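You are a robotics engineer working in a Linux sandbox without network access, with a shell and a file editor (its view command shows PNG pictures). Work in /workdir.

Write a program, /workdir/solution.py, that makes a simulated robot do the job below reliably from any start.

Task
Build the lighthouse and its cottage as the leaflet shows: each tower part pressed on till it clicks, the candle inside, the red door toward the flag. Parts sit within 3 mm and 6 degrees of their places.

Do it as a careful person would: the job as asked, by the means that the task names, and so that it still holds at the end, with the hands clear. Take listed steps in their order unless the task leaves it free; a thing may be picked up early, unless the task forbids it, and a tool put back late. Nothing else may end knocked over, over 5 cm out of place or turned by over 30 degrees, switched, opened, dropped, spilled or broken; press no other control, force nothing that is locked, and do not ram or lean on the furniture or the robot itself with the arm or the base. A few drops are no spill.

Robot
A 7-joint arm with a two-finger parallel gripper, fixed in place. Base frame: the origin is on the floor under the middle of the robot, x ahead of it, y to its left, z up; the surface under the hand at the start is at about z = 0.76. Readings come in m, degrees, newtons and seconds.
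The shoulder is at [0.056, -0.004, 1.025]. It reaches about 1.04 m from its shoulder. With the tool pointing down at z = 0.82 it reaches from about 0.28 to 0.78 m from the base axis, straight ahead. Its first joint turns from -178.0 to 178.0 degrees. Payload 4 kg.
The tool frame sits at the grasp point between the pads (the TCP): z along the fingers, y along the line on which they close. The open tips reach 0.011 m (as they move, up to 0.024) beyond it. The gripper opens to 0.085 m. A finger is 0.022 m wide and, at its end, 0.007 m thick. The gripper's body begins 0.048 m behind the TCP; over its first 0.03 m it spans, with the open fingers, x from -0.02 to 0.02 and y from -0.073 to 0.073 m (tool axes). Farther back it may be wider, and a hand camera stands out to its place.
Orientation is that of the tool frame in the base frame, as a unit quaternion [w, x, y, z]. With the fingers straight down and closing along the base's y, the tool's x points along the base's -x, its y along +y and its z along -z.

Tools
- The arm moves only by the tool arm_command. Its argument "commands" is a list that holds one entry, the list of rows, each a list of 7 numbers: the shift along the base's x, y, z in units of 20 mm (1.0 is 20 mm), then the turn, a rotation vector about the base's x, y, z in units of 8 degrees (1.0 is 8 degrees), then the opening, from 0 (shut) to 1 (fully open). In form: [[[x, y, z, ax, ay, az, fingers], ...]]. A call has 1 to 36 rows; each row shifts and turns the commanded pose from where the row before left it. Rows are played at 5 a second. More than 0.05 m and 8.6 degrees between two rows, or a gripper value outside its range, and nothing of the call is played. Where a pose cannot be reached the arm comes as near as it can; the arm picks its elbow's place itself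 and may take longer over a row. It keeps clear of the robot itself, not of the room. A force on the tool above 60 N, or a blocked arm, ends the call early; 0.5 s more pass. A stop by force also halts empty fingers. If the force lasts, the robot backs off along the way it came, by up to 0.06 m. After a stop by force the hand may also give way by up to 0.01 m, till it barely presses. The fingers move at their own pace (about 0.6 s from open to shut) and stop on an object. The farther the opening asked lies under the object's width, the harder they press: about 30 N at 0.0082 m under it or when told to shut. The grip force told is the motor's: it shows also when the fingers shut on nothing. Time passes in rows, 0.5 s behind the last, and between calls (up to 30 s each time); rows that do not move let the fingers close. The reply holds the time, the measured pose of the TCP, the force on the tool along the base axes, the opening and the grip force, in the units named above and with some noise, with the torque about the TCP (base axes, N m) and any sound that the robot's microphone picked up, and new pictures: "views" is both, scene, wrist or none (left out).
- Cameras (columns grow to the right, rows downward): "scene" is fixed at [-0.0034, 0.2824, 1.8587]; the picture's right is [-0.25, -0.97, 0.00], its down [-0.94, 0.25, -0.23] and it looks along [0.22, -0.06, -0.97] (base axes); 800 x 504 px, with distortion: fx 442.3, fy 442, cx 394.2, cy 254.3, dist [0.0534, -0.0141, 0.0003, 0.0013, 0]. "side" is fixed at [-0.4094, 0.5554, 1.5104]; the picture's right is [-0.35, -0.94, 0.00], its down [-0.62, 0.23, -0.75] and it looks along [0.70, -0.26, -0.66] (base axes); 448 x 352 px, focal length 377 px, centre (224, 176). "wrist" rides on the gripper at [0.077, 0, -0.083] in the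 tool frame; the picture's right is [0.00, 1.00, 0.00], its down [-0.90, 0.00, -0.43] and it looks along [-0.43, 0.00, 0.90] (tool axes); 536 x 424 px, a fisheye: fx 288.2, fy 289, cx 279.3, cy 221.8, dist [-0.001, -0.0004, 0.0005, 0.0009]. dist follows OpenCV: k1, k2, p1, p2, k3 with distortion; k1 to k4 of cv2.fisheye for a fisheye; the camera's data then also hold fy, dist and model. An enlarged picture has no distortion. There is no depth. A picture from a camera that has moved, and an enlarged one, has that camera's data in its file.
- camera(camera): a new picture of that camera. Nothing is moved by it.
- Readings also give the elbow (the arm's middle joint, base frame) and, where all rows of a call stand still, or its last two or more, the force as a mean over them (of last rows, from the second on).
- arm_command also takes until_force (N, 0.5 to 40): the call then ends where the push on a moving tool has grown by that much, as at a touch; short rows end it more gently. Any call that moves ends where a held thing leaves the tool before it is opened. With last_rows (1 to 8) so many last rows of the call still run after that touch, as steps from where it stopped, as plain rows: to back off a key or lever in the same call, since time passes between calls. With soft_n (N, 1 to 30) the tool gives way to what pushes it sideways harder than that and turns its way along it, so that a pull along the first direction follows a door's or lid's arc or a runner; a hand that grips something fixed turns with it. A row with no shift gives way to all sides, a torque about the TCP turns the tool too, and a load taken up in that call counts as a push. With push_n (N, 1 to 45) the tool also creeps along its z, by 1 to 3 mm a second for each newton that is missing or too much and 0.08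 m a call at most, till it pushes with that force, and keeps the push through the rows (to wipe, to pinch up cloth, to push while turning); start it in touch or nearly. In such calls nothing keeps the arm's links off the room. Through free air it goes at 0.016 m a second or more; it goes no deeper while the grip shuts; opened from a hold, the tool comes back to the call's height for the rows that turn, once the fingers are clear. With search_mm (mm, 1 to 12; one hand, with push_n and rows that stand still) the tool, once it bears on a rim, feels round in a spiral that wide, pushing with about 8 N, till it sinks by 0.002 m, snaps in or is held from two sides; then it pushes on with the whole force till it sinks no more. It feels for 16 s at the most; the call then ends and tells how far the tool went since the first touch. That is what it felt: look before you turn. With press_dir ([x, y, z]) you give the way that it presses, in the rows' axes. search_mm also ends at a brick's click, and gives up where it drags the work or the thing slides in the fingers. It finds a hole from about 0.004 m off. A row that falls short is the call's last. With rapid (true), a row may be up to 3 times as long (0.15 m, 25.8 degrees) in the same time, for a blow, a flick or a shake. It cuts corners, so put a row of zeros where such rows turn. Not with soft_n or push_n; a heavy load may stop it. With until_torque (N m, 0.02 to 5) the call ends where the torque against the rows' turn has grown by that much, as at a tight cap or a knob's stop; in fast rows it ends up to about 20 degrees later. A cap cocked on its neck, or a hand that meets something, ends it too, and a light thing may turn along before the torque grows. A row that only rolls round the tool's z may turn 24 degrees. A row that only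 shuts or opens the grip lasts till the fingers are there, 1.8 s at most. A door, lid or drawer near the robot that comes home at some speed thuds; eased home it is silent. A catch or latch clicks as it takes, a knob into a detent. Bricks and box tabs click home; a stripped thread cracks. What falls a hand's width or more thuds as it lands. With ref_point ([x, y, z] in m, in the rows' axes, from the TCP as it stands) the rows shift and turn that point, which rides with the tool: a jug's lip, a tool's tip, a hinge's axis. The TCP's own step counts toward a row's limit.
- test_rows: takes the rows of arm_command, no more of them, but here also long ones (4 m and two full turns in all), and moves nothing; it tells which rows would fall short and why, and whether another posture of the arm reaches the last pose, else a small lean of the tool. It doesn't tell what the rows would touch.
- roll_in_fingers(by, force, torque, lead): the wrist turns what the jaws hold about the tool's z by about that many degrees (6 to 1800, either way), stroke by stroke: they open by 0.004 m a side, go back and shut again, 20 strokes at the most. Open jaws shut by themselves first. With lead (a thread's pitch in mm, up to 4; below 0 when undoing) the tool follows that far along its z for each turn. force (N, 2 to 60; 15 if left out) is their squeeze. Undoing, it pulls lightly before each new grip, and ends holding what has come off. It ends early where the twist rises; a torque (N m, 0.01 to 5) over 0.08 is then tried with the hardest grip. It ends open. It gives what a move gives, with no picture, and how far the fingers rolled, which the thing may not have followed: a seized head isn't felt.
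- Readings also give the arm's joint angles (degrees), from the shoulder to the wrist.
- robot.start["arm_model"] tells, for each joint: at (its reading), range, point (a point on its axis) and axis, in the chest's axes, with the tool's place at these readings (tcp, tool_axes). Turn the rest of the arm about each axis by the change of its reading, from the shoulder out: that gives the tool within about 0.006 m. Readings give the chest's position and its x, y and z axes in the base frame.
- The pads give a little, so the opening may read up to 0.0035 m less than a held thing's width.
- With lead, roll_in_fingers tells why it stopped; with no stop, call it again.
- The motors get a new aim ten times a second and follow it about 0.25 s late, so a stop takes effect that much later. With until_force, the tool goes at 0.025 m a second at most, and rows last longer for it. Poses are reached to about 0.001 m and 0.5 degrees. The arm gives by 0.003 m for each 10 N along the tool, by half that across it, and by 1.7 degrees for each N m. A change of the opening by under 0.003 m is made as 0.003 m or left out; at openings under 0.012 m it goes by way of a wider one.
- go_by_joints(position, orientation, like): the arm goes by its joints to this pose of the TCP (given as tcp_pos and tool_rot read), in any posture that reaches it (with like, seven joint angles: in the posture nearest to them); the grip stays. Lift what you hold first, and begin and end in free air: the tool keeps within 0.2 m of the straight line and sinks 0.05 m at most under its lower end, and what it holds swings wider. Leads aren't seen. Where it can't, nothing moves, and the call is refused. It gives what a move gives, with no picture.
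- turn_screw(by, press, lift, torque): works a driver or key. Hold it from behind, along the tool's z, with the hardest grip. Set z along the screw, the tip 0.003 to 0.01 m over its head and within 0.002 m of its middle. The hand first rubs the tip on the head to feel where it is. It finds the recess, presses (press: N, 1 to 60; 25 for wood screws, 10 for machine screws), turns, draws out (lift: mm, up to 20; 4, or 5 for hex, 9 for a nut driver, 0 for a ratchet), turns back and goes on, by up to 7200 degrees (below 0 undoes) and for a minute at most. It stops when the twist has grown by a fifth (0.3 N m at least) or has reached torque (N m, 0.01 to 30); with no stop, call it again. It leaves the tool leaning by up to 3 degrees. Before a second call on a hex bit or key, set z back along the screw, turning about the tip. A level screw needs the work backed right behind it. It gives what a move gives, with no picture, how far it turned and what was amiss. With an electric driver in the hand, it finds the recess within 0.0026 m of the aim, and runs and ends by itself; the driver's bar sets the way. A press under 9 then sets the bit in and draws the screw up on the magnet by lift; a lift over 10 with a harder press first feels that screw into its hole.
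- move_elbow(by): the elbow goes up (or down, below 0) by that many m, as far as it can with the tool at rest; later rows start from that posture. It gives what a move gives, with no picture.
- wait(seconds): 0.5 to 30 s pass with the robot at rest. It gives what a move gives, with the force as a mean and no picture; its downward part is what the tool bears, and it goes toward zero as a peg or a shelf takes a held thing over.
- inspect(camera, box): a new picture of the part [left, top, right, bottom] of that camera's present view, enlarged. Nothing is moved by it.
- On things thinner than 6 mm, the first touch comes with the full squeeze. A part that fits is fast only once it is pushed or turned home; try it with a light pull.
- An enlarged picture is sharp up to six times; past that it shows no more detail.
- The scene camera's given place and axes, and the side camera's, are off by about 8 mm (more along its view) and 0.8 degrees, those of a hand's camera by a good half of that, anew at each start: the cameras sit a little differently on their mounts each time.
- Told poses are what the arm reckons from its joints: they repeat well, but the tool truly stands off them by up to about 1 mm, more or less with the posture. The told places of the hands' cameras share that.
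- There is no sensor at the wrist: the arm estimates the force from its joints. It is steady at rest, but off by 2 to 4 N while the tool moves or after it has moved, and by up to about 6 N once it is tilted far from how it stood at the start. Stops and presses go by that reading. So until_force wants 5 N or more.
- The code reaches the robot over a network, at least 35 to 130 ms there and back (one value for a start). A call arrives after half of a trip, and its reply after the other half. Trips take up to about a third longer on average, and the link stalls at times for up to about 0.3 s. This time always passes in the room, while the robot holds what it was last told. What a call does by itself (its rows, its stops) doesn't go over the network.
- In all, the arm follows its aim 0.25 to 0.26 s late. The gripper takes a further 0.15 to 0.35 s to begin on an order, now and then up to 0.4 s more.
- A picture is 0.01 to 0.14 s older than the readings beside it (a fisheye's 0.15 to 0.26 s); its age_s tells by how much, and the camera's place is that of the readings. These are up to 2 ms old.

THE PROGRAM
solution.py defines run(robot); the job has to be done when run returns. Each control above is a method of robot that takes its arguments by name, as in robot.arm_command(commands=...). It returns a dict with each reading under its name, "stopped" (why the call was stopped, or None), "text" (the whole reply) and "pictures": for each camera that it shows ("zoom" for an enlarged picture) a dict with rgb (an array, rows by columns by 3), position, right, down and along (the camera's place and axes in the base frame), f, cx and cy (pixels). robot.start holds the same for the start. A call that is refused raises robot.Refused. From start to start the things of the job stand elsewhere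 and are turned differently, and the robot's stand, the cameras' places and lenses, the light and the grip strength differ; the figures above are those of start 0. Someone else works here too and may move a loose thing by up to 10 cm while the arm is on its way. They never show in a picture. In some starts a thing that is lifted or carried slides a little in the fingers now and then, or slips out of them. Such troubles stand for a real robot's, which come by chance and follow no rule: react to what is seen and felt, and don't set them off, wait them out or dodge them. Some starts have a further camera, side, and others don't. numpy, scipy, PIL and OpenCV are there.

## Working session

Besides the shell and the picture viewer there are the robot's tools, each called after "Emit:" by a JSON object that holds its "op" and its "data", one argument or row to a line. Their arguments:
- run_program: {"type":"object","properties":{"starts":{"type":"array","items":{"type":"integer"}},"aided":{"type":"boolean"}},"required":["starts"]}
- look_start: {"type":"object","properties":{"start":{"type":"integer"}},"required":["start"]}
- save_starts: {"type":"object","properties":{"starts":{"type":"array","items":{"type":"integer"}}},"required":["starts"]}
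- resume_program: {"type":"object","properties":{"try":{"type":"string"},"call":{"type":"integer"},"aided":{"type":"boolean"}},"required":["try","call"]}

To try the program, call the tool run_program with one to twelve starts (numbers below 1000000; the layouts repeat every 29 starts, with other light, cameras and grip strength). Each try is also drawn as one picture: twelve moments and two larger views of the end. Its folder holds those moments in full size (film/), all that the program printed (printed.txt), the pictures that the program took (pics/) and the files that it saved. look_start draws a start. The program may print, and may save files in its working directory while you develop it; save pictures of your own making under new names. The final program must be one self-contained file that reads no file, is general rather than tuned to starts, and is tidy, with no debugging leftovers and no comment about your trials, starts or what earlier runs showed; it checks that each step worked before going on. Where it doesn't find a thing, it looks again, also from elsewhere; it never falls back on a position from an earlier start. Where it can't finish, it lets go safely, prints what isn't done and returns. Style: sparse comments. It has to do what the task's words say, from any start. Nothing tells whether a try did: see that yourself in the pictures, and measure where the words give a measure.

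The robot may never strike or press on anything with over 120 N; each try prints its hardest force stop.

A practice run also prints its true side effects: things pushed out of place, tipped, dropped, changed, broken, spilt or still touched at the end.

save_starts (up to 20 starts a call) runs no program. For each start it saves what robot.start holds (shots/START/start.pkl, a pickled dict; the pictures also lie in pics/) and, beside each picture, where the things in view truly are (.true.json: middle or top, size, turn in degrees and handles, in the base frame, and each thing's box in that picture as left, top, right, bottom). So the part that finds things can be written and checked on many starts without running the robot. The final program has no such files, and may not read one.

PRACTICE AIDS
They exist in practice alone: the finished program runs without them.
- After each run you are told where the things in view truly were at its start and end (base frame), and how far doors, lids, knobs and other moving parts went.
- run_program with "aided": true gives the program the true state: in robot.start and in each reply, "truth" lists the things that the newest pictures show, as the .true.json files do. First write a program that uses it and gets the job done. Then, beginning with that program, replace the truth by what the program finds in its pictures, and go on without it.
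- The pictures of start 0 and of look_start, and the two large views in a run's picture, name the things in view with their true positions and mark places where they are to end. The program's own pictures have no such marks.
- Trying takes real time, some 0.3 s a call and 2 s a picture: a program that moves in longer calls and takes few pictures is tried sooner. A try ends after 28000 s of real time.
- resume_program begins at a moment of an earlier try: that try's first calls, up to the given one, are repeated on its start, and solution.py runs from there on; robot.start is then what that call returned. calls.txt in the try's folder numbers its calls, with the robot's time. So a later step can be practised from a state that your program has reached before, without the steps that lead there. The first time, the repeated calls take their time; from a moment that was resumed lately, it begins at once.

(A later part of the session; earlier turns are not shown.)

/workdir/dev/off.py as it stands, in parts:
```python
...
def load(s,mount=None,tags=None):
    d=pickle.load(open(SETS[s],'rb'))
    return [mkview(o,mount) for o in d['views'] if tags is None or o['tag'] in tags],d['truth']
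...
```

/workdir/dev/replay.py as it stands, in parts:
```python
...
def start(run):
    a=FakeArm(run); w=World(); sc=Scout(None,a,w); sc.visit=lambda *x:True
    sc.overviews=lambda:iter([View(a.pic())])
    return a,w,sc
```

```bash
cd /workdir && ls shots | tr '\n' ' '; grep -n "CAMERA" src/*.py; cat > /tmp/dr3.py <<'E'
import pickle,sys,glob,numpy as np
from scipy.spatial.transform import Rotation
np.set_printoptions(precision=2,suppress=True,linewidth=200,floatmode='fixed')
for f in sorted(glob.glob('shots/*/start.pkl'),key=lambda f:int(f.split('/')[1])):
    s=pickle.load(open(f,'rb')); w,x,y,z=s['tool_rot']; R=Rotation.from_quat([x,y,z,w]).as_matrix(); c=s['pictures']['wrist']
    print(f.split('/')[1],(R.T@(np.array(c['position'])-s['tcp_pos'])-[.077,0,-.083])*1e3,'base',(np.array(c['position'])-s['tcp_pos']-R@[.077,0,-.083])*1e3,R.T@c['along'],R.T@c['right'],s['tool_rot'],np.array(s['arm_model']['tcp']))
print(s.keys(),c.keys())
E
python3 /tmp/dr3.py
```

```text
0 1 10 11 1104 12 13 14 15 16 17 18 19 2 2001 2002 2003 2004 2005 2006 2007 2008 2009 2010 2011 2012 2013 2014 2015 2016 2017 2018 2019 2020 2021 2022 2023 2024 2025 2026 2027 2028 2029 2030 2031 2032 2033 2034 2035 2036 2037 2038 2039 2040 2041 2042 2043 2044 2045 2046 2047 2048 2049 2050 2051 2052 2053 2054 2055 2056 2057 2058 2059 2060 2061 2062 2063 2064 2065 2066 2067 2068 2069 2070 2071 2072 2073 2074 2075 2076 2077 2078 2079 2080 2081 2082 2083 2084 2085 2086 2087 2088 2089 2090 2091 2092 2093 2094 2095 2096 2097 2098 2099 2100 2101 2102 2103 2104 2105 2106 2107 2108 2109 2110 2111 2112 2113 2114 2115 2116 2117 2118 2119 2120 2121 2122 2123 2124 2125 2126 2127 2128 2129 2130 2131 2132 2133 2134 2135 2136 2137 2138 2139 2140 2141 2142 2143 2144 2145 2146 2147 2148 2149 2150 2151 2152 2153 2154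 2155 2156 2157 2158 2159 27 3 36 38 39 4 5 6 606 7 8 9 src/b_parts.py:156:CAMERA = Pose([[0, -0.9026, -0.4305], [1, 0, 0], [0, -0.4305, 0.9026]], (0.077, 0, -0.083))
src/e_arm.py:201:        view.tool, view.gap = Pose(self.told.R, view.told.p - self.told.R @ CAMERA.p), self.gap
src/e_arm.py:208:        v = (self.pose @ self.mount @ CAMERA).into(point)
src/g_find.py:37:        mount = Pose().turned(spin(x[:3]), CAMERA.p).shifted(x[3:6])
src/h_move.py:84:            pose = Pose(R, point + back * distance * farther - R @ CAMERA.p)
0 [-0.90 -0.25 -0.30] base [ 0.90 -0.25  0.30] [-0.43 -0.00  0.90] [-0.00  1.00  0.00] [0.0, -0.001, 1.0, 0.0] [0.46 0.02 0.09]
1 [-1.00  0.32 -0.20] base [1.00 0.32 0.20] [-0.43 -0.00  0.90] [-0.00  1.00  0.00] [0.0, -0.001, 1.0, 0.001] [ 0.01  0.46 -0.01]
2 [-0.40  1.45 -0.30] base [0.40 1.45 0.30] [-0.43  0.00  0.90] [-0.00  1.00 -0.00] [0.0, -0.001, 1.0, 0.0] [0.44 0.31 0.02]
3 [-0.30 -0.15 -0.10] base [ 0.30 -0.15  0.10] [-0.43 -0.00  0.90] [-0.00  1.00  0.00] [0.0, -0.001, 1.0, 0.0] [0.46 0.13 0.02]
4 [ 0.97 -0.16 -0.04] base [-0.97 -0.15  0.05] [-0.43 -0.00  0.90] [0.00 1.00 0.00] [-0.001, 0.001, 1.0, 0.0] [0.30 0.35 0.07]
5 [-0.80 -0.10  0.00] base [ 0.80 -0.10 -0.00] [-0.43  0.00  0.90] [0.00 1.00 0.00] [0.0, 0.0, 1.0, 0.0] [ 0.02  0.43 -0.01]
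6 [ 0.60 -0.10 -0.20] base [-0.60 -0.10  0.20] [-0.43  0.00  0.90] [-0.00  1.00 -0.00] [0.0, 0.0, 1.0, 0.0] [0.47 0.07 0.06]
7 [-0.10  1.02 -0.40] base [0.10 1.02 0.40] [-0.43 -0.00  0.90] [-0.00  1.00  0.00] [0.0, -0.001, 1.0, 0.001] [0.46 0.06 0.05]
8 [-1.00 -0.30 -0.20] base [ 1.00 -0.30  0.20] [-0.43  0.00  0.90] [ 0.00  1.00 -0.00] [0.0, 0.0, 1.0, 0.0] [0.10 0.36 0.06]
9 [-0.70  0.61 -0.50] base [0.70 0.61 0.50] [-0.43 -0.00  0.90] [-0.00  1.00  0.00] [0.0, -0.002, 1.0, 0.0] [0.45 0.17 0.04]
10 [ 0.63 -1.00 -0.25] base [-0.63 -1.00  0.26] [-0.43 -0.00  0.90] [-0.00  1.00  0.00] [0.001, 0.0, 1.0, -0.003] [0.00 0.38 0.07]
11 [ 0.60  0.40 -0.40] base [-0.60  0.40  0.40] [-0.43  0.00  0.90] [0.00 1.00 0.00] [0.0, 0.0, 1.0, 0.0] [0.32 0.33 0.05]
12 [-1.33 -0.27 -0.45] base [ 1.33 -0.27  0.45] [-0.43  0.00  0.90] [ 0.00  1.00 -0.00] [-0.001, 0.0, 1.0, -0.001] [0.40 0.18 0.03]
13 [-0.10  0.93 -0.20] base [0.10 0.93 0.20] [-0.43  0.00  0.90] [ 0.00  1.00 -0.00] [0.0, 0.002, 1.0, -0.001] [0.17 0.45 0.01]
14 [-0.50  0.60 -0.30] base [0.50 0.60 0.30] [-0.43  0.00  0.90] [0.00 1.00 0.00] [0.0, 0.0, 1.0, 0.0] [0.22 0.31 0.09]
15 [ 0.13  0.51 -0.35] base [-0.13  0.51  0.35] [-0.43 -0.00  0.90] [0.00 1.00 0.00] [0.001, 0.001, 1.0, 0.001] [0.45 0.08 0.01]
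16 [ 0.70  0.70 -0.30] base [-0.70  0.70  0.30] [-0.43  0.00  0.90] [ 0.00  1.00 -0.00] [0.0, 0.0, 1.0, 0.0] [0.36 0.28 0.06]
17 [-1.30 -0.40  0.00] base [ 1.30 -0.40 -0.00] [-0.43  0.00  0.90] [-0.00  1.00 -0.00] [0.0, 0.0, 1.0, 0.0] [0.43 0.16 0.08]
18 [ 0.50  0.30 -0.30] base [-0.50  0.30  0.30] [-0.43  0.00  0.90] [ 0.00  1.00 -0.00] [0.0, 0.0, 1.0, 0.0] [0.15 0.35 0.07]
19 [ 0.40 -0.10 -0.10] base [-0.40 -0.10  0.10] [-0.43 -0.00  0.90] [-0.00  1.00  0.00] [0.0, 0.0, 1.0, 0.0] [0.44 0.15 0.09]
27 [-0.50  0.80 -0.30] base [0.50 0.80 0.30] [-0.43 -0.00  0.90] [-0.00  1.00 -0.00] [0.0, 0.0, 1.0, 0.0] [0.16 0.43 0.05]
36 [ 0.73 -0.20 -0.26] base [-0.73 -0.20  0.25] [-0.43  0.00  0.90] [ 0.00  1.00 -0.00] [0.001, 0.0, 1.0, 0.0] [0.46 0.00 0.03]
38 [-0.40  0.80  0.10] base [ 0.40  0.80 -0.10] [-0.43  0.00  0.90] [ 0.00  1.00 -0.00] [0.0, 0.0, 1.0, 0.0] [0.46 0.03 0.01]
39 [-0.20 -0.90 -0.10] base [ 0.20 -0.90  0.10] [-0.43  0.00  0.90] [ 0.00  1.00 -0.00] [0.0, 0.0, 1.0, 0.0] [0.26 0.38 0.07]
606 [-1.30  0.35 -0.20] base [1.30 0.35 0.20] [-0.43 -0.00  0.90] [-0.00  1.00  0.00] [0.0, -0.001, 1.0, 0.0] [0.43 0.15 0.02]
1104 [-1.27  0.18 -0.55] base [1.27 0.19 0.55] [-0.43  0.00  0.90] [-0.00  1.00 -0.00] [0.001, -0.001, 1.0, -0.001] [0.04 0.44 0.02]
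2001 [-0.40  0.90 -0.30] base [0.40 0.90 0.30] [-0.43  0.00  0.90] [-0.00  1.00 -0.00] [0.0, 0.0, 1.0, 0.0] [0.21 0.45 0.00]
2002 [-0.90  0.60 -0.20] base [0.90 0.60 0.20] [-0.43  0.00  0.90] [ 0.00  1.00 -0.00] [0.0, 0.0, 1.0, 0.0] [0.36 0.29 0.05]
2003 [-0.17  0.97 -0.15] base [0.17 0.97 0.15] [-0.43 -0.00  0.90] [-0.00  1.00  0.00] [0.001, 0.0, 1.0, 0.001] [0.39 0.17 0.06]
2004 [-0.30  1.00 -0.30] base [0.30 1.00 0.30] [-0.43 -0.00  0.90] [-0.00  1.00  0.00] [0.0, 0.0, 1.0, 0.0] [0.46 0.26 0.01]
2005 [ 0.50 -1.14 -0.40] base [-0.50 -1.15  0.40] [-0.43 -0.00  0.90] [-0.00  1.00  0.00] [0.0, -0.001, 1.0, 0.0] [ 0.54  0.07 -0.00]
2006 [ 0.33  0.92 -0.45] base [-0.33  0.92  0.45] [-0.43 -0.00  0.90] [-0.00  1.00  0.00] [0.001, -0.001, 1.0, 0.001] [0.46 0.05 0.09]
2007 [-0.40 -0.33 -0.00] base [ 0.40 -0.33  0.00] [-0.43 -0.00  0.90] [0.00 1.00 0.00] [0.0, 0.0, 1.0, 0.001] [-0.03  0.46  0.00]
2008 [ 0.40 -0.95 -0.60] base [-0.40 -0.95  0.60] [-0.43 -0.00  0.90] [0.00 1.00 0.00] [0.0, -0.001, 1.0, 0.0] [0.35 0.30 0.08]
2009 [-0.83  0.25  0.15] base [ 0.83  0.25 -0.15] [-0.43  0.00  0.90] [ 0.00  1.00 -0.00] [-0.001, -0.001, 1.0, 0.0] [0.44 0.13 0.02]
2010 [-0.27  0.83 -0.36] base [0.27 0.83 0.35] [-0.43  0.00  0.90] [-0.00  1.00 -0.00] [0.001, 0.0, 1.0, -0.001] [0.11 0.36 0.08]
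2011 [ 1.00  0.20 -0.10] base [-1.00  0.20  0.10] [-0.43  0.00  0.90] [0.00 1.00 0.00] [0.0, 0.0, 1.0, 0.0] [0.35 0.30 0.05]
2012 [-1.40  0.00 -0.10] base [1.40 0.00 0.10] [-0.43 -0.00  0.90] [-0.00  1.00  0.00] [0.0, 0.0, 1.0, 0.0] [0.45 0.09 0.03]
2013 [ 0.60 -0.20 -0.20] base [-0.60 -0.20  0.20] [-0.43 -0.00  0.90] [-0.00  1.00  0.00] [0.0, 0.0, 1.0, 0.0] [0.32 0.34 0.00]
2014 [ 0.40  0.41 -0.30] base [-0.40  0.41  0.30] [-0.43 -0.00  0.90] [0.00 1.00 0.00] [0.0, 0.001, 1.0, 0.001] [0.16 0.41 0.06]
2015 [-0.23  0.97 -0.24] base [0.23 0.97 0.25] [-0.43  0.00  0.90] [0.00 1.00 0.00] [-0.001, 0.0, 1.0, 0.001] [-0.01  0.46  0.00]
2016 [ 0.10 -0.95 -0.10] base [-0.10 -0.95  0.10] [-0.43  0.00  0.90] [ 0.00  1.00 -0.00] [0.0, -0.001, 1.0, 0.0] [0.20 0.41 0.05]
2017 [ 0.83  0.33 -0.16] base [-0.83  0.33  0.15] [-0.43 -0.00  0.90] [0.00 1.00 0.00] [0.001, 0.0, 1.0, 0.002] [0.07 0.46 0.03]
2018 [ 0.60  0.04 -0.40] base [-0.60  0.05  0.40] [-0.43  0.00  0.90] [0.00 1.00 0.00] [0.0, 0.001, 1.0, 0.0] [0.42 0.18 0.06]
2019 [ 0.50  0.50 -0.20] base [-0.50  0.50  0.20] [-0.43 -0.00  0.90] [-0.00  1.00  0.00] [0.0, 0.0, 1.0, 0.0] [ 0.34  0.29 -0.00]
2020 [ 0.20  0.94 -0.10] base [-0.20  0.94  0.10] [-0.43 -0.00  0.90] [-0.00  1.00  0.00] [0.0, -0.002, 1.0, -0.001] [0.44 0.13 0.06]
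2021 [-1.30 -0.42 -0.30] base [ 1.30 -0.41  0.30] [-0.43 -0.00  0.90] [-0.00  1.00  0.00] [0.0, -0.001, 1.0, -0.001] [0.36 0.29 0.05]
2022 [ 0.60  0.86 -0.20] base [-0.60  0.85  0.20] [-0.43  0.00  0.90] [ 0.00  1.00 -0.00] [0.0, -0.001, 1.0, 0.0] [0.15 0.44 0.05]
2023 [-0.70  0.50 -0.10] base [0.70 0.50 0.10] [-0.43 -0.00  0.90] [0.00 1.00 0.00] [0.0, 0.0, 1.0, 0.0] [0.37 0.27 0.06]
2024 [-0.53 -0.60 -0.05] base [ 0.53 -0.60  0.05] [-0.43 -0.00  0.90] [-0.00  1.00  0.00] [-0.001, 0.0, 1.0, 0.0] [0.48 0.25 0.01]
2025 [-1.00 -0.30 -0.30] base [ 1.00 -0.30  0.30] [-0.43 -0.00  0.90] [-0.00  1.00  0.00] [0.0, 0.0, 1.0, 0.0] [-0.05  0.37  0.03]
2026 [ 0.90 -0.44  0.10] base [-0.90 -0.45 -0.10] [-0.43  0.00  0.90] [-0.00  1.00 -0.00] [0.0, -0.001, 1.0, 0.0] [0.38 0.25 0.09]
2027 [-0.90  0.65  0.10] base [ 0.90  0.65 -0.10] [-0.43 -0.00  0.90] [-0.00  1.00  0.00] [0.0, -0.001, 1.0, 0.0] [0.26 0.38 0.01]
2028 [-1.13  0.17 -0.25] base [1.13 0.17 0.25] [-0.43 -0.00  0.90] [0.00 1.00 0.00] [-0.001, 0.0, 1.0, 0.001] [-0.08  0.37  0.01]
2029 [-0.50  0.81  0.10] base [ 0.50  0.81 -0.10] [-0.43  0.00  0.90] [ 0.00  1.00 -0.00] [0.0, -0.002, 1.0, 0.0] [ 0.25  0.39 -0.01]
2030 [ 1.00  0.10 -0.60] base [-1.00  0.10  0.60] [-0.43  0.00  0.90] [-0.00  1.00 -0.00] [0.0, 0.0, 1.0, 0.0] [0.39 0.24 0.08]
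2031 [ 0.70  0.36 -0.30] base [-0.70  0.35  0.30] [-0.43  0.00  0.90] [-0.00  1.00 -0.00] [0.0, -0.001, 1.0, 0.0] [ 0.05  0.46 -0.02]
2032 [ 0.10  0.65 -0.10] base [-0.10  0.65  0.10] [-0.43  0.00  0.90] [-0.00  1.00 -0.00] [0.0, -0.001, 1.0, 0.0] [0.44 0.31 0.03]
2033 [ 0.70  0.40 -0.20] base [-0.70  0.40  0.20] [-0.43 -0.00  0.90] [-0.00  1.00  0.00] [0.0, 0.0, 1.0, 0.0] [0.52 0.07 0.02]
2034 [ 0.10 -0.70 -0.20] base [-0.10 -0.70  0.20] [-0.43 -0.00  0.90] [0.00 1.00 0.00] [0.0, 0.0, 1.0, 0.0] [0.26 0.37 0.05]
2035 [-0.20 -1.10 -0.40] base [ 0.20 -1.10  0.40] [-0.43  0.00  0.90] [0.00 1.00 0.00] [0.0, 0.0, 1.0, 0.0] [0.25 0.41 0.02]
2036 [ 0.73 -0.30 -0.36] base [-0.73 -0.30  0.35] [-0.43  0.00  0.90] [-0.00  1.00 -0.00] [0.001, 0.0, 1.0, 0.0] [0.40 0.23 0.08]
2037 [-0.53  0.76 -0.55] base [0.53 0.76 0.55] [-0.43  0.00  0.90] [ 0.00  1.00 -0.00] [-0.001, 0.002, 1.0, 0.001] [0.25 0.38 0.02]
2038 [-0.06 -0.85 -0.15] base [ 0.07 -0.85  0.15] [-0.43  0.00  0.90] [ 0.00  1.00 -0.00] [0.001, -0.001, 1.0, 0.0] [0.37 0.28 0.02]
2039 [ 0.30  1.00 -0.30] base [-0.30  1.00  0.30] [-0.43 -0.00  0.90] [0.00 1.00 0.00] [0.0, 0.0, 1.0, 0.0] [0.06 0.37 0.07]
2040 [0.50 0.06 0.70] base [-0.50  0.07 -0.70] [-0.43 -0.00  0.90] [0.00 1.00 0.00] [0.0, 0.0, 1.0, 0.001] [0.24 0.39 0.01]
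2041 [-0.97 -0.03 -0.15] base [ 0.97 -0.03  0.15] [-0.43 -0.00  0.90] [-0.00  1.00  0.00] [0.001, 0.0, 1.0, 0.001] [0.03 0.46 0.03]
2042 [-1.20  0.28 -0.40] base [1.20 0.28 0.40] [-0.43  0.00  0.90] [-0.00  1.00 -0.00] [0.0, 0.001, 1.0, -0.001] [0.45 0.07 0.04]
2043 [-0.40  1.00 -0.10] base [0.40 1.00 0.10] [-0.43  0.00  0.90] [ 0.00  1.00 -0.00] [0.0, 0.0, 1.0, 0.0] [0.32 0.33 0.08]
2044 [ 1.00  0.40 -0.40] base [-1.00  0.40  0.40] [-0.43 -0.00  0.90] [0.00 1.00 0.00] [0.0, 0.0, 1.0, 0.0] [0.09 0.36 0.08]
2045 [-1.10  0.20  0.00] base [ 1.10  0.20 -0.00] [-0.43 -0.00  0.90] [0.00 1.00 0.00] [0.0, 0.0, 1.0, 0.0] [0.30 0.35 0.04]
2046 [-0.30  1.00 -0.40] base [0.30 1.00 0.40] [-0.43  0.00  0.90] [ 0.00  1.00 -0.00] [0.0, 0.0, 1.0, 0.0] [0.47 0.26 0.05]
2047 [-0.70 -1.00 -0.50] base [ 0.70 -1.00  0.50] [-0.43 -0.00  0.90] [-0.00  1.00  0.00] [0.0, 0.0, 1.0, 0.0] [-0.00  0.38  0.05]
2048 [ 0.40  0.50 -0.10] base [-0.40  0.50  0.10] [-0.43  0.00  0.90] [ 0.00  1.00 -0.00] [0.0, 0.0, 1.0, 0.0] [0.11 0.40 0.04]
2049 [ 0.33  0.17 -0.45] base [-0.33  0.17  0.45] [-0.43 -0.00  0.90] [-0.00  1.00  0.00] [0.001, 0.0, 1.0, 0.001] [0.35 0.30 0.08]
2050 [-0.70  0.70  0.00] base [ 0.70  0.70 -0.00] [-0.43 -0.00  0.90] [0.00 1.00 0.00] [0.0, 0.0, 1.0, 0.0] [0.34 0.31 0.06]
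2051 [ 0.40  0.60 -0.20] base [-0.40  0.60  0.20] [-0.43 -0.00  0.90] [0.00 1.00 0.00] [0.0, 0.0, 1.0, 0.0] [ 0.43  0.15 -0.02]
2052 [ 0.40  1.30 -0.20] base [-0.40  1.30  0.20] [-0.43 -0.00  0.90] [0.00 1.00 0.00] [0.0, 0.0, 1.0, 0.0] [-0.02  0.38  0.06]
2053 [-0.50 -0.80 -0.00] base [ 0.50 -0.80  0.00] [-0.43  0.00  0.90] [0.00 1.00 0.00] [0.0, 0.0, 1.0, 0.0] [ 0.54  0.07 -0.01]
2054 [ 0.20 -0.57 -0.10] base [-0.20 -0.57  0.10] [-0.43  0.00  0.90] [ 0.00  1.00 -0.00] [0.0, 0.0, 1.0, -0.001] [0.00 0.46 0.04]
2055 [ 0.03 -1.03 -0.06] base [-0.03 -1.03  0.05] [-0.43  0.00  0.90] [ 0.00  1.00 -0.00] [0.001, 0.0, 1.0, 0.001] [0.44 0.26 0.02]
2056 [ 0.70 -0.57 -0.20] base [-0.70 -0.57  0.20] [-0.43 -0.00  0.90] [-0.00  1.00 -0.00] [0.0, 0.0, 1.0, -0.001] [0.34 0.27 0.04]
2057 [-0.10 -1.20 -0.20] base [ 0.10 -1.20  0.20] [-0.43 -0.00  0.90] [-0.00  1.00  0.00] [0.0, 0.0, 1.0, 0.0] [0.01 0.46 0.01]
2058 [-1.00  0.61 -0.40] base [1.00 0.61 0.40] [-0.43 -0.00  0.90] [-0.00  1.00  0.00] [0.0, 0.001, 1.0, 0.001] [0.19 0.42 0.05]
2059 [ 0.10  1.00 -0.20] base [-0.10  1.00  0.20] [-0.43  0.00  0.90] [ 0.00  1.00 -0.00] [0.0, 0.0, 1.0, 0.0] [0.21 0.41 0.05]
2060 [-0.70  0.59 -0.00] base [0.70 0.59 0.00] [-0.43  0.00  0.90] [-0.00  1.00 -0.00] [0.0, -0.001, 1.0, -0.001] [0.13 0.35 0.07]
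2061 [ 0.00 -1.30 -0.10] base [ 0.00 -1.30  0.10] [-0.43 -0.00  0.90] [0.00 1.00 0.00] [0.0, 0.0, 1.0, 0.0] [-0.06  0.37  0.08]
2062 [ 0.70 -0.10 -0.40] base [-0.70 -0.10  0.40] [-0.43  0.00  0.90] [-0.00  1.00 -0.00] [0.0, 0.0, 1.0, 0.0] [0.15 0.43 0.03]
2063 [ 0.37 -0.80 -0.05] base [-0.37 -0.80  0.05] [-0.43  0.00  0.90] [-0.00  1.00 -0.00] [-0.001, 0.0, 1.0, 0.0] [0.22 0.39 0.06]
2064 [ 0.30 -1.05 -0.30] base [-0.30 -1.05  0.30] [-0.43 -0.00  0.90] [-0.00  1.00  0.00] [0.0, -0.001, 1.0, 0.0] [-0.02  0.46 -0.00]
2065 [-0.40 -0.10  0.60] base [ 0.40 -0.10 -0.60] [-0.43 -0.00  0.90] [-0.00  1.00  0.00] [0.0, 0.0, 1.0, 0.0] [ 0.48  0.28 -0.02]
2066 [ 0.47  0.39 -0.15] base [-0.47  0.39  0.15] [-0.43  0.00  0.90] [0.00 1.00 0.00] [-0.001, 0.002, 1.0, 0.0] [0.08 0.37 0.05]
2067 [-1.03  0.30 -0.15] base [1.03 0.30 0.15] [-0.43  0.00  0.90] [ 0.00  1.00 -0.00] [-0.001, 0.0, 1.0, 0.0] [0.40 0.23 0.09]
2068 [-0.13  0.85 -0.25] base [0.13 0.85 0.25] [-0.43 -0.00  0.90] [-0.00  1.00  0.00] [-0.001, -0.001, 1.0, 0.0] [0.46 0.02 0.01]
2069 [-0.50  0.25 -0.30] base [0.50 0.25 0.30] [-0.43  0.00  0.90] [-0.00  1.00 -0.00] [0.0, -0.001, 1.0, 0.0] [ 0.34  0.33 -0.01]
2070 [ 0.90  0.26 -0.20] base [-0.90  0.25  0.20] [-0.43 -0.00  0.90] [-0.00  1.00  0.00] [0.0, -0.001, 1.0, 0.0] [0.05 0.37 0.09]
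2071 [ 0.50 -0.30  0.00] base [-0.50 -0.30 -0.00] [-0.43  0.00  0.90] [ 0.00  1.00 -0.00] [0.0, 0.0, 1.0, 0.0] [ 0.25  0.37 -0.01]
2072 [ 0.80 -0.60 -0.20] base [-0.80 -0.60  0.20] [-0.43 -0.00  0.90] [0.00 1.00 0.00] [0.0, 0.0, 1.0, 0.0] [0.43 0.17 0.07]
2073 [ 0.70 -0.57 -0.60] base [-0.70 -0.57  0.60] [-0.43 -0.00  0.90] [-0.00  1.00  0.00] [0.0, 0.0, 1.0, 0.002] [0.25 0.37 0.01]
2074 [ 0.50  0.95 -0.30] base [-0.50  0.95  0.30] [-0.43 -0.00  0.90] [-0.00  1.00 -0.00] [0.0, -0.001, 1.0, 0.0] [ 0.36  0.29 -0.00]
2075 [-0.80  0.40 -0.10] base [0.80 0.40 0.10] [-0.43  0.00  0.90] [ 0.00  1.00 -0.00] [0.0, 0.0, 1.0, 0.0] [-0.14  0.44 -0.02]
2076 [-1.00  0.30 -0.30] base [1.00 0.30 0.30] [-0.43  0.00  0.90] [ 0.00  1.00 -0.00] [0.0, 0.0, 1.0, 0.0] [0.47 0.10 0.03]
2077 [-0.17 -0.63 -0.06] base [ 0.17 -0.63  0.05] [-0.43  0.00  0.90] [ 0.00  1.00 -0.00] [0.001, 0.0, 1.0, 0.001] [0.46 0.29 0.03]
2078 [-1.20  0.10 -0.20] base [1.20 0.10 0.20] [-0.43  0.00  0.90] [ 0.00  1.00 -0.00] [0.0, 0.0, 1.0, 0.0] [0.34 0.31 0.03]
2079 [ 0.80  0.52 -0.20] base [-0.80  0.52  0.20] [-0.43 -0.00  0.90] [-0.00  1.00  0.00] [0.0, -0.001, 1.0, 0.001] [0.11 0.45 0.05]
2080 [-1.17 -0.01 -0.35] base [ 1.17 -0.01  0.35] [-0.43 -0.00  0.90] [-0.00  1.00  0.00] [0.001, -0.001, 1.0, -0.001] [0.46 0.26 0.04]
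2081 [-1.10  0.25 -0.30] base [1.10 0.25 0.30] [-0.43  0.00  0.90] [0.00 1.00 0.00] [0.0, -0.001, 1.0, 0.0] [0.21 0.41 0.02]
2082 [ 0.70  0.73 -0.30] base [-0.70  0.73  0.30] [-0.43 -0.00  0.90] [-0.00  1.00 -0.00] [0.0, 0.0, 1.0, -0.001] [0.45 0.10 0.02]
2083 [-0.30  0.60 -0.10] base [0.30 0.60 0.10] [-0.43  0.00  0.90] [ 0.00  1.00 -0.00] [0.0, 0.0, 1.0, 0.0] [0.47 0.27 0.02]
2084 [ 0.40 -0.70 -0.30] base [-0.40 -0.70  0.30] [-0.43  0.00  0.90] [ 0.00  1.00 -0.00] [0.0, 0.0, 1.0, 0.0] [-0.06  0.43 -0.01]
2085 [ 0.60  1.17 -0.20] base [-0.60  1.17  0.20] [-0.43  0.00  0.90] [ 0.00  1.00 -0.00] [0.0, 0.0, 1.0, 0.001] [0.34 0.31 0.04]
2086 [ 0.03  1.03 -0.25] base [-0.04  1.03  0.25] [-0.43 -0.00  0.90] [0.00 1.00 0.00] [0.001, -0.003, 1.0, 0.001] [0.01 0.38 0.04]
2087 [-0.20  0.80 -0.30] base [0.20 0.80 0.30] [-0.43  0.00  0.90] [0.00 1.00 0.00] [0.0, 0.0, 1.0, 0.0] [0.17 0.39 0.05]
2088 [ 0.77 -0.51  0.06] base [-0.77 -0.51 -0.05] [-0.43  0.00  0.90] [-0.00  1.00 -0.00] [-0.001, -0.001, 1.0, -0.001] [0.25 0.39 0.06]
2089 [-0.90  0.15 -0.40] base [0.90 0.15 0.40] [-0.43 -0.00  0.90] [0.00 1.00 0.00] [0.0, 0.001, 1.0, 0.0] [ 0.09  0.45 -0.00]
2090 [ 0.53 -0.41 -0.25] base [-0.53 -0.41  0.25] [-0.43  0.00  0.90] [-0.00  1.00 -0.00] [0.001, -0.001, 1.0, -0.001] [0.37 0.21 0.05]
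2091 [ 0.60 -0.80 -0.20] base [-0.60 -0.80  0.20] [-0.43  0.00  0.90] [-0.00  1.00 -0.00] [0.0, 0.0, 1.0, 0.0] [0.45 0.11 0.01]
2092 [-0.86 -1.01 -0.25] base [ 0.87 -1.01  0.25] [-0.43 -0.00  0.90] [0.00 1.00 0.00] [0.001, -0.001, 1.0, -0.001] [0.16 0.43 0.00]
2093 [-1.30 -0.15 -0.10] base [ 1.30 -0.15  0.10] [-0.43 -0.00  0.90] [-0.00  1.00 -0.00] [0.0, -0.001, 1.0, 0.0] [ 0.28  0.35 -0.01]
2094 [ 1.00  0.10 -0.40] base [-1.00  0.10  0.40] [-0.43 -0.00  0.90] [0.00 1.00 0.00] [0.0, 0.0, 1.0, 0.0] [ 0.27  0.37 -0.02]
2095 [-1.00  0.37 -0.20] base [1.00 0.37 0.20] [-0.43 -0.00  0.90] [0.00 1.00 0.00] [0.0, 0.0, 1.0, 0.001] [0.27 0.38 0.05]
2096 [-1.17 -0.31 -0.35] base [ 1.17 -0.31  0.35] [-0.43 -0.00  0.90] [-0.00  1.00  0.00] [0.001, -0.001, 1.0, -0.001] [0.48 0.25 0.04]
2097 [ 0.30 -0.75 -0.50] base [-0.30 -0.75  0.50] [-0.43 -0.00  0.90] [-0.00  1.00  0.00] [0.0, -0.001, 1.0, 0.0] [0.34 0.31 0.08]
2098 [ 0.43 -0.31 -0.36] base [-0.43 -0.31  0.35] [-0.43  0.00  0.90] [0.00 1.00 0.00] [0.001, 0.002, 1.0, 0.0] [0.44 0.00 0.04]
2099 [-1.80 -0.60  2.20] base [ 1.80 -0.60 -2.20] [-0.43  0.00  0.90] [0.00 1.00 0.00] [0.0, 0.0, 1.0, 0.0] [0.20 0.41 0.06]
2100 [-0.26  0.75 -0.15] base [0.27 0.75 0.15] [-0.43 -0.00  0.90] [0.00 1.00 0.00] [0.001, 0.001, 1.0, 0.0] [0.46 0.07 0.05]
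2101 [ 0.20 -0.90 -0.20] base [-0.20 -0.90  0.20] [-0.43  0.00  0.90] [-0.00  1.00 -0.00] [0.0, 0.0, 1.0, 0.0] [0.34 0.30 0.07]
2102 [-0.97 -1.23 -0.19] base [ 0.97 -1.23  0.19] [-0.43  0.00  0.90] [ 0.00  1.00 -0.00] [-0.002, 0.0, 1.0, -0.002] [0.21 0.41 0.03]
2103 [-3.20 -0.55  5.00] base [ 3.20 -0.55 -5.00] [-0.43 -0.00  0.90] [-0.00  1.00  0.00] [0.0, -0.001, 1.0, 0.0] [0.19 0.42 0.04]
2104 [ 0.87  0.17 -0.24] base [-0.87  0.17  0.25] [-0.43  0.00  0.90] [ 0.00  1.00 -0.00] [-0.001, 0.0, 1.0, 0.001] [-0.12  0.43  0.06]
2105 [ 0.63  0.17 -0.16] base [-0.63  0.17  0.15] [-0.43 -0.00  0.90] [0.00 1.00 0.00] [0.001, 0.0, 1.0, 0.001] [0.15 0.43 0.05]
2106 [ 0.70 -0.63 -0.20] base [-0.70 -0.63  0.20] [-0.43 -0.00  0.90] [0.00 1.00 0.00] [0.0, 0.0, 1.0, 0.001] [0.34 0.31 0.03]
2107 [-0.70  0.55 -0.30] base [0.70 0.55 0.30] [-0.43 -0.00  0.90] [-0.00  1.00  0.00] [0.0, -0.001, 1.0, 0.0] [0.45 0.07 0.03]
2108 [ 0.40  0.80 -0.30] base [-0.40  0.80  0.30] [-0.43 -0.00  0.90] [-0.00  1.00  0.00] [0.0, 0.0, 1.0, 0.0] [0.26 0.41 0.00]
2109 [ 1.00 -0.14 -0.20] base [-1.00 -0.15  0.20] [-0.43  0.00  0.90] [0.00 1.00 0.00] [0.0, -0.001, 1.0, 0.0] [0.25 0.38 0.06]
2110 [ 1.00  0.06 -0.50] base [-1.00  0.05  0.50] [-0.43 -0.00  0.90] [-0.00  1.00 -0.00] [0.0, -0.001, 1.0, 0.0] [0.43 0.15 0.04]
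2111 [-0.00 -0.90 -0.50] base [ 0.00 -0.90  0.50] [-0.43 -0.00  0.90] [0.00 1.00 0.00] [0.0, 0.0, 1.0, 0.0] [0.35 0.24 0.08]
2112 [-1.00  0.70 -0.10] base [1.00 0.70 0.10] [-0.43 -0.00  0.90] [0.00 1.00 0.00] [0.0, 0.0, 1.0, 0.0] [ 0.49  0.09 -0.01]
2113 [-0.30 -0.45  0.20] base [ 0.30 -0.45 -0.20] [-0.43 -0.00  0.90] [-0.00  1.00 -0.00] [0.0, -0.001, 1.0, 0.0] [0.01 0.46 0.01]
2114 [ 0.40  0.75 -0.10] base [-0.40  0.75  0.10] [-0.43 -0.00  0.90] [0.00 1.00 0.00] [0.0, 0.001, 1.0, 0.0] [0.38 0.26 0.09]
2115 [ 0.10  1.15 -0.20] base [-0.10  1.15  0.20] [-0.43 -0.00  0.90] [-0.00  1.00  0.00] [0.0, -0.001, 1.0, 0.0] [0.45 0.09 0.07]
2116 [ 0.40 -0.45 -0.10] base [-0.40 -0.45  0.10] [-0.43 -0.00  0.90] [-0.00  1.00  0.00] [0.0, -0.001, 1.0, 0.0] [ 0.14  0.44 -0.00]
2117 [ 0.70 -0.26 -0.20] base [-0.70 -0.25  0.20] [-0.43  0.00  0.90] [ 0.00  1.00 -0.00] [0.0, 0.001, 1.0, 0.0] [0.42 0.03 0.07]
2118 [-0.90 -0.43 -0.00] base [ 0.90 -0.43  0.00] [-0.43 -0.00  0.90] [-0.00  1.00  0.00] [0.0, 0.0, 1.0, 0.001] [0.26 0.38 0.07]
2119 [ 0.73  0.77 -0.45] base [-0.73  0.77  0.45] [-0.43  0.00  0.90] [0.00 1.00 0.00] [0.001, 0.0, 1.0, 0.001] [0.41 0.14 0.07]
2120 [-0.60  0.60 -0.10] base [0.60 0.60 0.10] [-0.43  0.00  0.90] [ 0.00  1.00 -0.00] [0.0, 0.0, 1.0, 0.0] [0.41 0.21 0.08]
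2121 [ 0.10 -0.50 -0.20] base [-0.10 -0.50  0.20] [-0.43 -0.00  0.90] [-0.00  1.00  0.00] [0.0, 0.0, 1.0, 0.0] [ 0.10  0.48 -0.01]
2122 [-1.00  0.10 -0.30] base [1.00 0.10 0.30] [-0.43  0.00  0.90] [ 0.00  1.00 -0.00] [0.0, 0.0, 1.0, 0.0] [0.45 0.07 0.01]
2123 [-0.40 -0.83 -0.10] base [ 0.40 -0.83  0.10] [-0.43 -0.00  0.90] [0.00 1.00 0.00] [0.0, 0.0, 1.0, 0.001] [ 0.28  0.33 -0.00]
2124 [ 0.63  0.44 -0.56] base [-0.63  0.45  0.55] [-0.43  0.00  0.90] [ 0.00  1.00 -0.00] [0.001, 0.001, 1.0, 0.0] [ 0.46 -0.04  0.05]
2125 [ 0.90 -0.14  0.10] base [-0.90 -0.15 -0.10] [-0.43  0.00  0.90] [-0.00  1.00 -0.00] [0.0, -0.001, 1.0, 0.0] [0.26 0.38 0.07]
2126 [-0.20 -0.95  0.20] base [ 0.20 -0.95 -0.20] [-0.43 -0.00  0.90] [-0.00  1.00  0.00] [0.0, -0.001, 1.0, 0.0] [0.48 0.04 0.05]
2127 [ 0.40  0.60 -0.50] base [-0.40  0.60  0.50] [-0.43 -0.00  0.90] [-0.00  1.00  0.00] [0.0, 0.0, 1.0, 0.0] [0.27 0.37 0.04]
2128 [ 0.60  0.40 -0.30] base [-0.60  0.40  0.30] [-0.43  0.00  0.90] [ 0.00  1.00 -0.00] [0.0, 0.0, 1.0, 0.0] [0.45 0.09 0.09]
2129 [-0.00  0.95 -0.10] base [-0.00  0.95  0.10] [-0.43 -0.00  0.90] [-0.00  1.00 -0.00] [0.0, -0.001, 1.0, 0.0] [0.12 0.36 0.08]
2130 [ 0.53  0.27 -0.35] base [-0.53  0.27  0.35] [-0.43 -0.00  0.90] [-0.00  1.00  0.00] [0.001, 0.0, 1.0, 0.001] [0.30 0.35 0.03]
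2131 [ 0.60 -0.80 -0.10] base [-0.60 -0.80  0.10] [-0.43  0.00  0.90] [0.00 1.00 0.00] [0.0, 0.0, 1.0, 0.0] [0.15 0.43 0.03]
2132 [ 0.50  0.63 -0.40] base [-0.50  0.63  0.40] [-0.43 -0.00  0.90] [0.00 1.00 0.00] [0.0, 0.0, 1.0, -0.001] [0.25 0.38 0.05]
2133 [ 0.77 -0.66 -0.04] base [-0.77 -0.65  0.05] [-0.43  0.00  0.90] [ 0.00  1.00 -0.00] [-0.001, 0.001, 1.0, 0.0] [0.42 0.19 0.03]
2134 [ 0.20  0.85 -0.10] base [-0.20  0.85  0.10] [-0.43 -0.00  0.90] [-0.00  1.00 -0.00] [0.0, -0.001, 1.0, 0.0] [0.01 0.38 0.04]
2135 [ 0.94 -0.64 -0.26] base [-0.93 -0.65  0.25] [-0.43 -0.00  0.90] [-0.00  1.00  0.00] [0.001, -0.001, 1.0, 0.0] [ 0.54  0.09 -0.01]
2136 [-0.10 -0.65 -0.20] base [ 0.10 -0.65  0.20] [-0.43 -0.00  0.90] [-0.00  1.00 -0.00] [0.0, -0.001, 1.0, 0.0] [0.45 0.10 0.05]
2137 [-0.20  0.70 -0.10] base [0.20 0.70 0.10] [-0.43  0.00  0.90] [-0.00  1.00 -0.00] [0.0, 0.0, 1.0, 0.0] [0.39 0.25 0.09]
2138 [-0.80  0.60 -0.40] base [0.80 0.60 0.40] [-0.43 -0.00  0.90] [0.00 1.00 0.00] [0.0, 0.0, 1.0, 0.0] [0.17 0.43 0.03]
2139 [-0.80 -0.80 -0.10] base [ 0.80 -0.80  0.10] [-0.43  0.00  0.90] [0.00 1.00 0.00] [0.0, 0.0, 1.0, 0.0] [ 0.07  0.43 -0.01]
2140 [ 0.50 -0.84 -0.20] base [-0.50 -0.84  0.20] [-0.43 -0.00  0.90] [0.00 1.00 0.00] [0.0, 0.002, 1.0, 0.001] [0.32 0.33 0.07]
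2141 [-0.76  0.75 -0.15] base [0.77 0.75 0.15] [-0.43  0.00  0.90] [0.00 1.00 0.00] [0.001, 0.001, 1.0, 0.0] [0.44 0.14 0.09]
2142 [ 0.60  0.20 -0.20] base [-0.60  0.20  0.20] [-0.43  0.00  0.90] [ 0.00  1.00 -0.00] [0.0, 0.0, 1.0, 0.0] [0.14 0.44 0.00]
2143 [-0.93 -0.83 -0.31] base [ 0.93 -0.83  0.31] [-0.43  0.00  0.90] [ 0.00  1.00 -0.00] [0.002, 0.0, 1.0, 0.001] [ 0.13  0.44 -0.00]
2144 [-0.10  0.80 -0.10] base [0.10 0.80 0.10] [-0.43  0.00  0.90] [0.00 1.00 0.00] [0.0, 0.0, 1.0, 0.0] [0.43 0.15 0.05]
2145 [ 0.20  0.37 -0.30] base [-0.20  0.37  0.30] [-0.43  0.00  0.90] [ 0.00  1.00 -0.00] [0.0, 0.0, 1.0, 0.001] [0.38 0.31 0.01]
2146 [-0.30  0.75 -0.70] base [0.30 0.75 0.70] [-0.43  0.00  0.90] [ 0.00  1.00 -0.00] [0.0, 0.001, 1.0, 0.0] [0.46 0.02 0.08]
2147 [-0.60 -0.60 -0.30] base [ 0.60 -0.60  0.30] [-0.43  0.00  0.90] [ 0.00  1.00 -0.00] [0.0, 0.0, 1.0, 0.0] [0.46 0.05 0.09]
2148 [ 0.00  0.80 -0.30] base [-0.00  0.80  0.30] [-0.43 -0.00  0.90] [0.00 1.00 0.00] [0.0, 0.0, 1.0, 0.0] [ 0.47  0.27 -0.00]
2149 [ 0.90  0.40 -0.40] base [-0.90  0.40  0.40] [-0.43 -0.00  0.90] [-0.00  1.00  0.00] [0.0, 0.0, 1.0, 0.0] [0.34 0.25 0.05]
2150 [-0.30  0.85 -0.30] base [0.30 0.85 0.30] [-0.43 -0.00  0.90] [-0.00  1.00  0.00] [0.0, -0.001, 1.0, 0.0] [0.03 0.46 0.00]
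2151 [ 0.70  0.30 -0.20] base [-0.70  0.30  0.20] [-0.43  0.00  0.90] [0.00 1.00 0.00] [0.0, 0.0, 1.0, 0.0] [0.26 0.38 0.07]
2152 [-1.30  0.20 -0.20] base [1.30 0.20 0.20] [-0.43 -0.00  0.90] [0.00 1.00 0.00] [0.0, 0.0, 1.0, 0.0] [0.41 0.20 0.09]
2153 [-1.10  0.20 -0.10] base [1.10 0.20 0.10] [-0.43 -0.00  0.90] [-0.00  1.00  0.00] [0.0, 0.0, 1.0, 0.0] [0.07 0.45 0.03]
2154 [-0.80  0.92 -0.10] base [0.80 0.92 0.10] [-0.43 -0.00  0.90] [-0.00  1.00  0.00] [0.0, -0.001, 1.0, 0.001] [-0.02  0.38  0.08]
2155 [-0.67  0.77 -0.25] base [0.67 0.77 0.25] [-0.43 -0.00  0.90] [0.00 1.00 0.00] [0.001, 0.0, 1.0, 0.001] [0.26 0.28 0.08]
2156 [-0.10  1.00 -0.40] base [0.10 1.00 0.40] [-0.43  0.00  0.90] [0.00 1.00 0.00] [0.0, 0.0, 1.0, 0.0] [0.25 0.29 0.08]
2157 [-0.43  0.87 -0.05] base [0.43 0.87 0.05] [-0.43 -0.00  0.90] [-0.00  1.00  0.00] [-0.001, 0.0, 1.0, 0.001] [0.06 0.44 0.02]
2158 [ 0.60 -0.50  0.00] base [-0.60 -0.50 -0.00] [-0.43 -0.00  0.90] [0.00 1.00 0.00] [0.0, 0.0, 1.0, 0.0] [ 0.49  0.24 -0.00]
2159 [ 0.50  0.95 -0.20] base [-0.50  0.95  0.20] [-0.43 -0.00  0.90] [-0.00  1.00  0.00] [0.0, -0.001, 1.0, 0.0] [ 0.44  0.21 -0.01]
dict_keys(['stopped', 'text', 'clock', 'tcp_pos', 'tool_rot', 'contact_force', 'moment', 'finger_gap', 'finger_force', 'joint angles', 'elbow', 'chest position', 'chest axes', 'pictures', 'arm_model']) dict_keys(['position', 'right', 'down', 'along', 'f', 'cx', 'cy', 'fy', 'dist', 'model', 'age_s', 'rgb'])
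```

Emit:
{"op": "save_starts", "data": {
  "starts": [3017,59,3016,758,3030]
}}

```text
shots/3017: start.pkl, pics/000_scene.true.json, pics/000_wrist.true.json, pics/000_side.true.json
shots/59: start.pkl, pics/000_scene.true.json, pics/000_wrist.true.json, pics/000_side.true.json
shots/3016: start.pkl, pics/000_scene.true.json, pics/000_wrist.true.json, pics/000_side.true.json
shots/758: start.pkl, pics/000_scene.true.json, pics/000_wrist.true.json, pics/000_side.true.json
shots/3030: start.pkl, pics/000_scene.true.json, pics/000_wrist.true.json, pics/000_side.true.json
```

```bash
cd /workdir && cat > /tmp/dr4.py <<'E'
import pickle,sys,glob,numpy as np
np.set_printoptions(precision=2,suppress=True,linewidth=200,floatmode='fixed')
seen=set(); D={}
for f in sorted(glob.glob('runs/*/log.pkl'),reverse=True):
    st=int(f.split('start')[1].split('/')[0])
    if st in seen: continue
    try: L=pickle.load(open(f,'rb'))
    except Exception as e: continue
    if not isinstance(L,dict) or 'log' not in L: continue
    A=[np.c_[e['told'][0],np.eye(3),(np.array(e['pic']['position'])-e['told'][1]-e['told'][0]@[.077,0,-.083])*1e3] for e in L['log'] if e.get('kw',{}).get('camera')=='wrist']
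    if len(A)<30: continue
    seen.add(st); D[st]=A
for w in (0.1,0.3):
  for n in (1,2,6,12,30,999):
    E={}
    for st,A in D.items():
        r=np.vstack([w*np.eye(3,7,3)]+A[:n]); E[st]=np.linalg.lstsq(r[:,:6],r[:,6],rcond=None)[0][:3]
    e=np.array([v for k,v in E.items() if k not in(3017,59,3016,758)])
    print(w,n,'mean',e.mean(0),'sd',e.std(0),'max',np.abs(e).max(0),'3017',E[3017],'59',E[59])
E
python3 /tmp/dr4.py
```

```text
0.1 1 mean [-0.12 -0.06 -0.22] sd [0.64 0.68 0.22] max [1.28 1.31 0.84] 3017 [-2.92  0.56  7.25] 59 [3.46 0.52 1.45]
0.1 2 mean [-0.13 -0.06 -0.23] sd [0.64 0.67 0.22] max [1.28 1.35 0.85] 3017 [-2.92  0.56  7.25] 59 [3.44 0.55 1.40]
0.1 6 mean [-0.15  0.00  0.01] sd [0.12 0.12 0.40] max [0.43 0.34 1.14] 3017 [-3.75  0.11  6.49] 59 [ 3.22 -0.05  1.55]
0.1 12 mean [-0.16 -0.00  0.02] sd [0.08 0.09 0.19] max [0.39 0.23 0.49] 3017 [-3.76  0.03  6.99] 59 [ 3.16 -0.08  1.57]
0.1 30 mean [-0.15  0.00 -0.00] sd [0.05 0.05 0.10] max [0.31 0.13 0.27] 3017 [-3.75 -0.02  7.19] 59 [3.20 0.02 1.59]
0.1 999 mean [-0.15  0.01  0.01] sd [0.03 0.03 0.06] max [0.22 0.08 0.23] 3017 [-3.68  0.05  7.28] 59 [3.17 0.01 1.62]
0.3 1 mean [-0.12 -0.06 -0.22] sd [0.64 0.68 0.22] max [1.28 1.31 0.84] 3017 [-2.92  0.56  7.25] 59 [3.46 0.52 1.45]
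0.3 2 mean [-0.13 -0.06 -0.23] sd [0.64 0.67 0.22] max [1.28 1.35 0.85] 3017 [-2.92  0.56  7.25] 59 [3.44 0.55 1.40]
0.3 6 mean [-0.15  0.01 -0.05] sd [0.12 0.12 0.29] max [0.44 0.34 0.87] 3017 [-3.70  0.11  6.73] 59 [ 3.21 -0.04  1.52]
0.3 12 mean [-0.16 -0.00  0.00] sd [0.08 0.09 0.18] max [0.36 0.24 0.45] 3017 [-3.74  0.04  7.03] 59 [ 3.17 -0.07  1.56]
0.3 30 mean [-0.15  0.00 -0.01] sd [0.05 0.05 0.10] max [0.32 0.13 0.27] 3017 [-3.74 -0.02  7.20] 59 [3.20 0.02 1.59]
0.3 999 mean [-0.15  0.01  0.00] sd [0.03 0.03 0.06] max [0.22 0.07 0.23] 3017 [-3.68  0.05  7.29] 59 [3.17 0.01 1.62]
```

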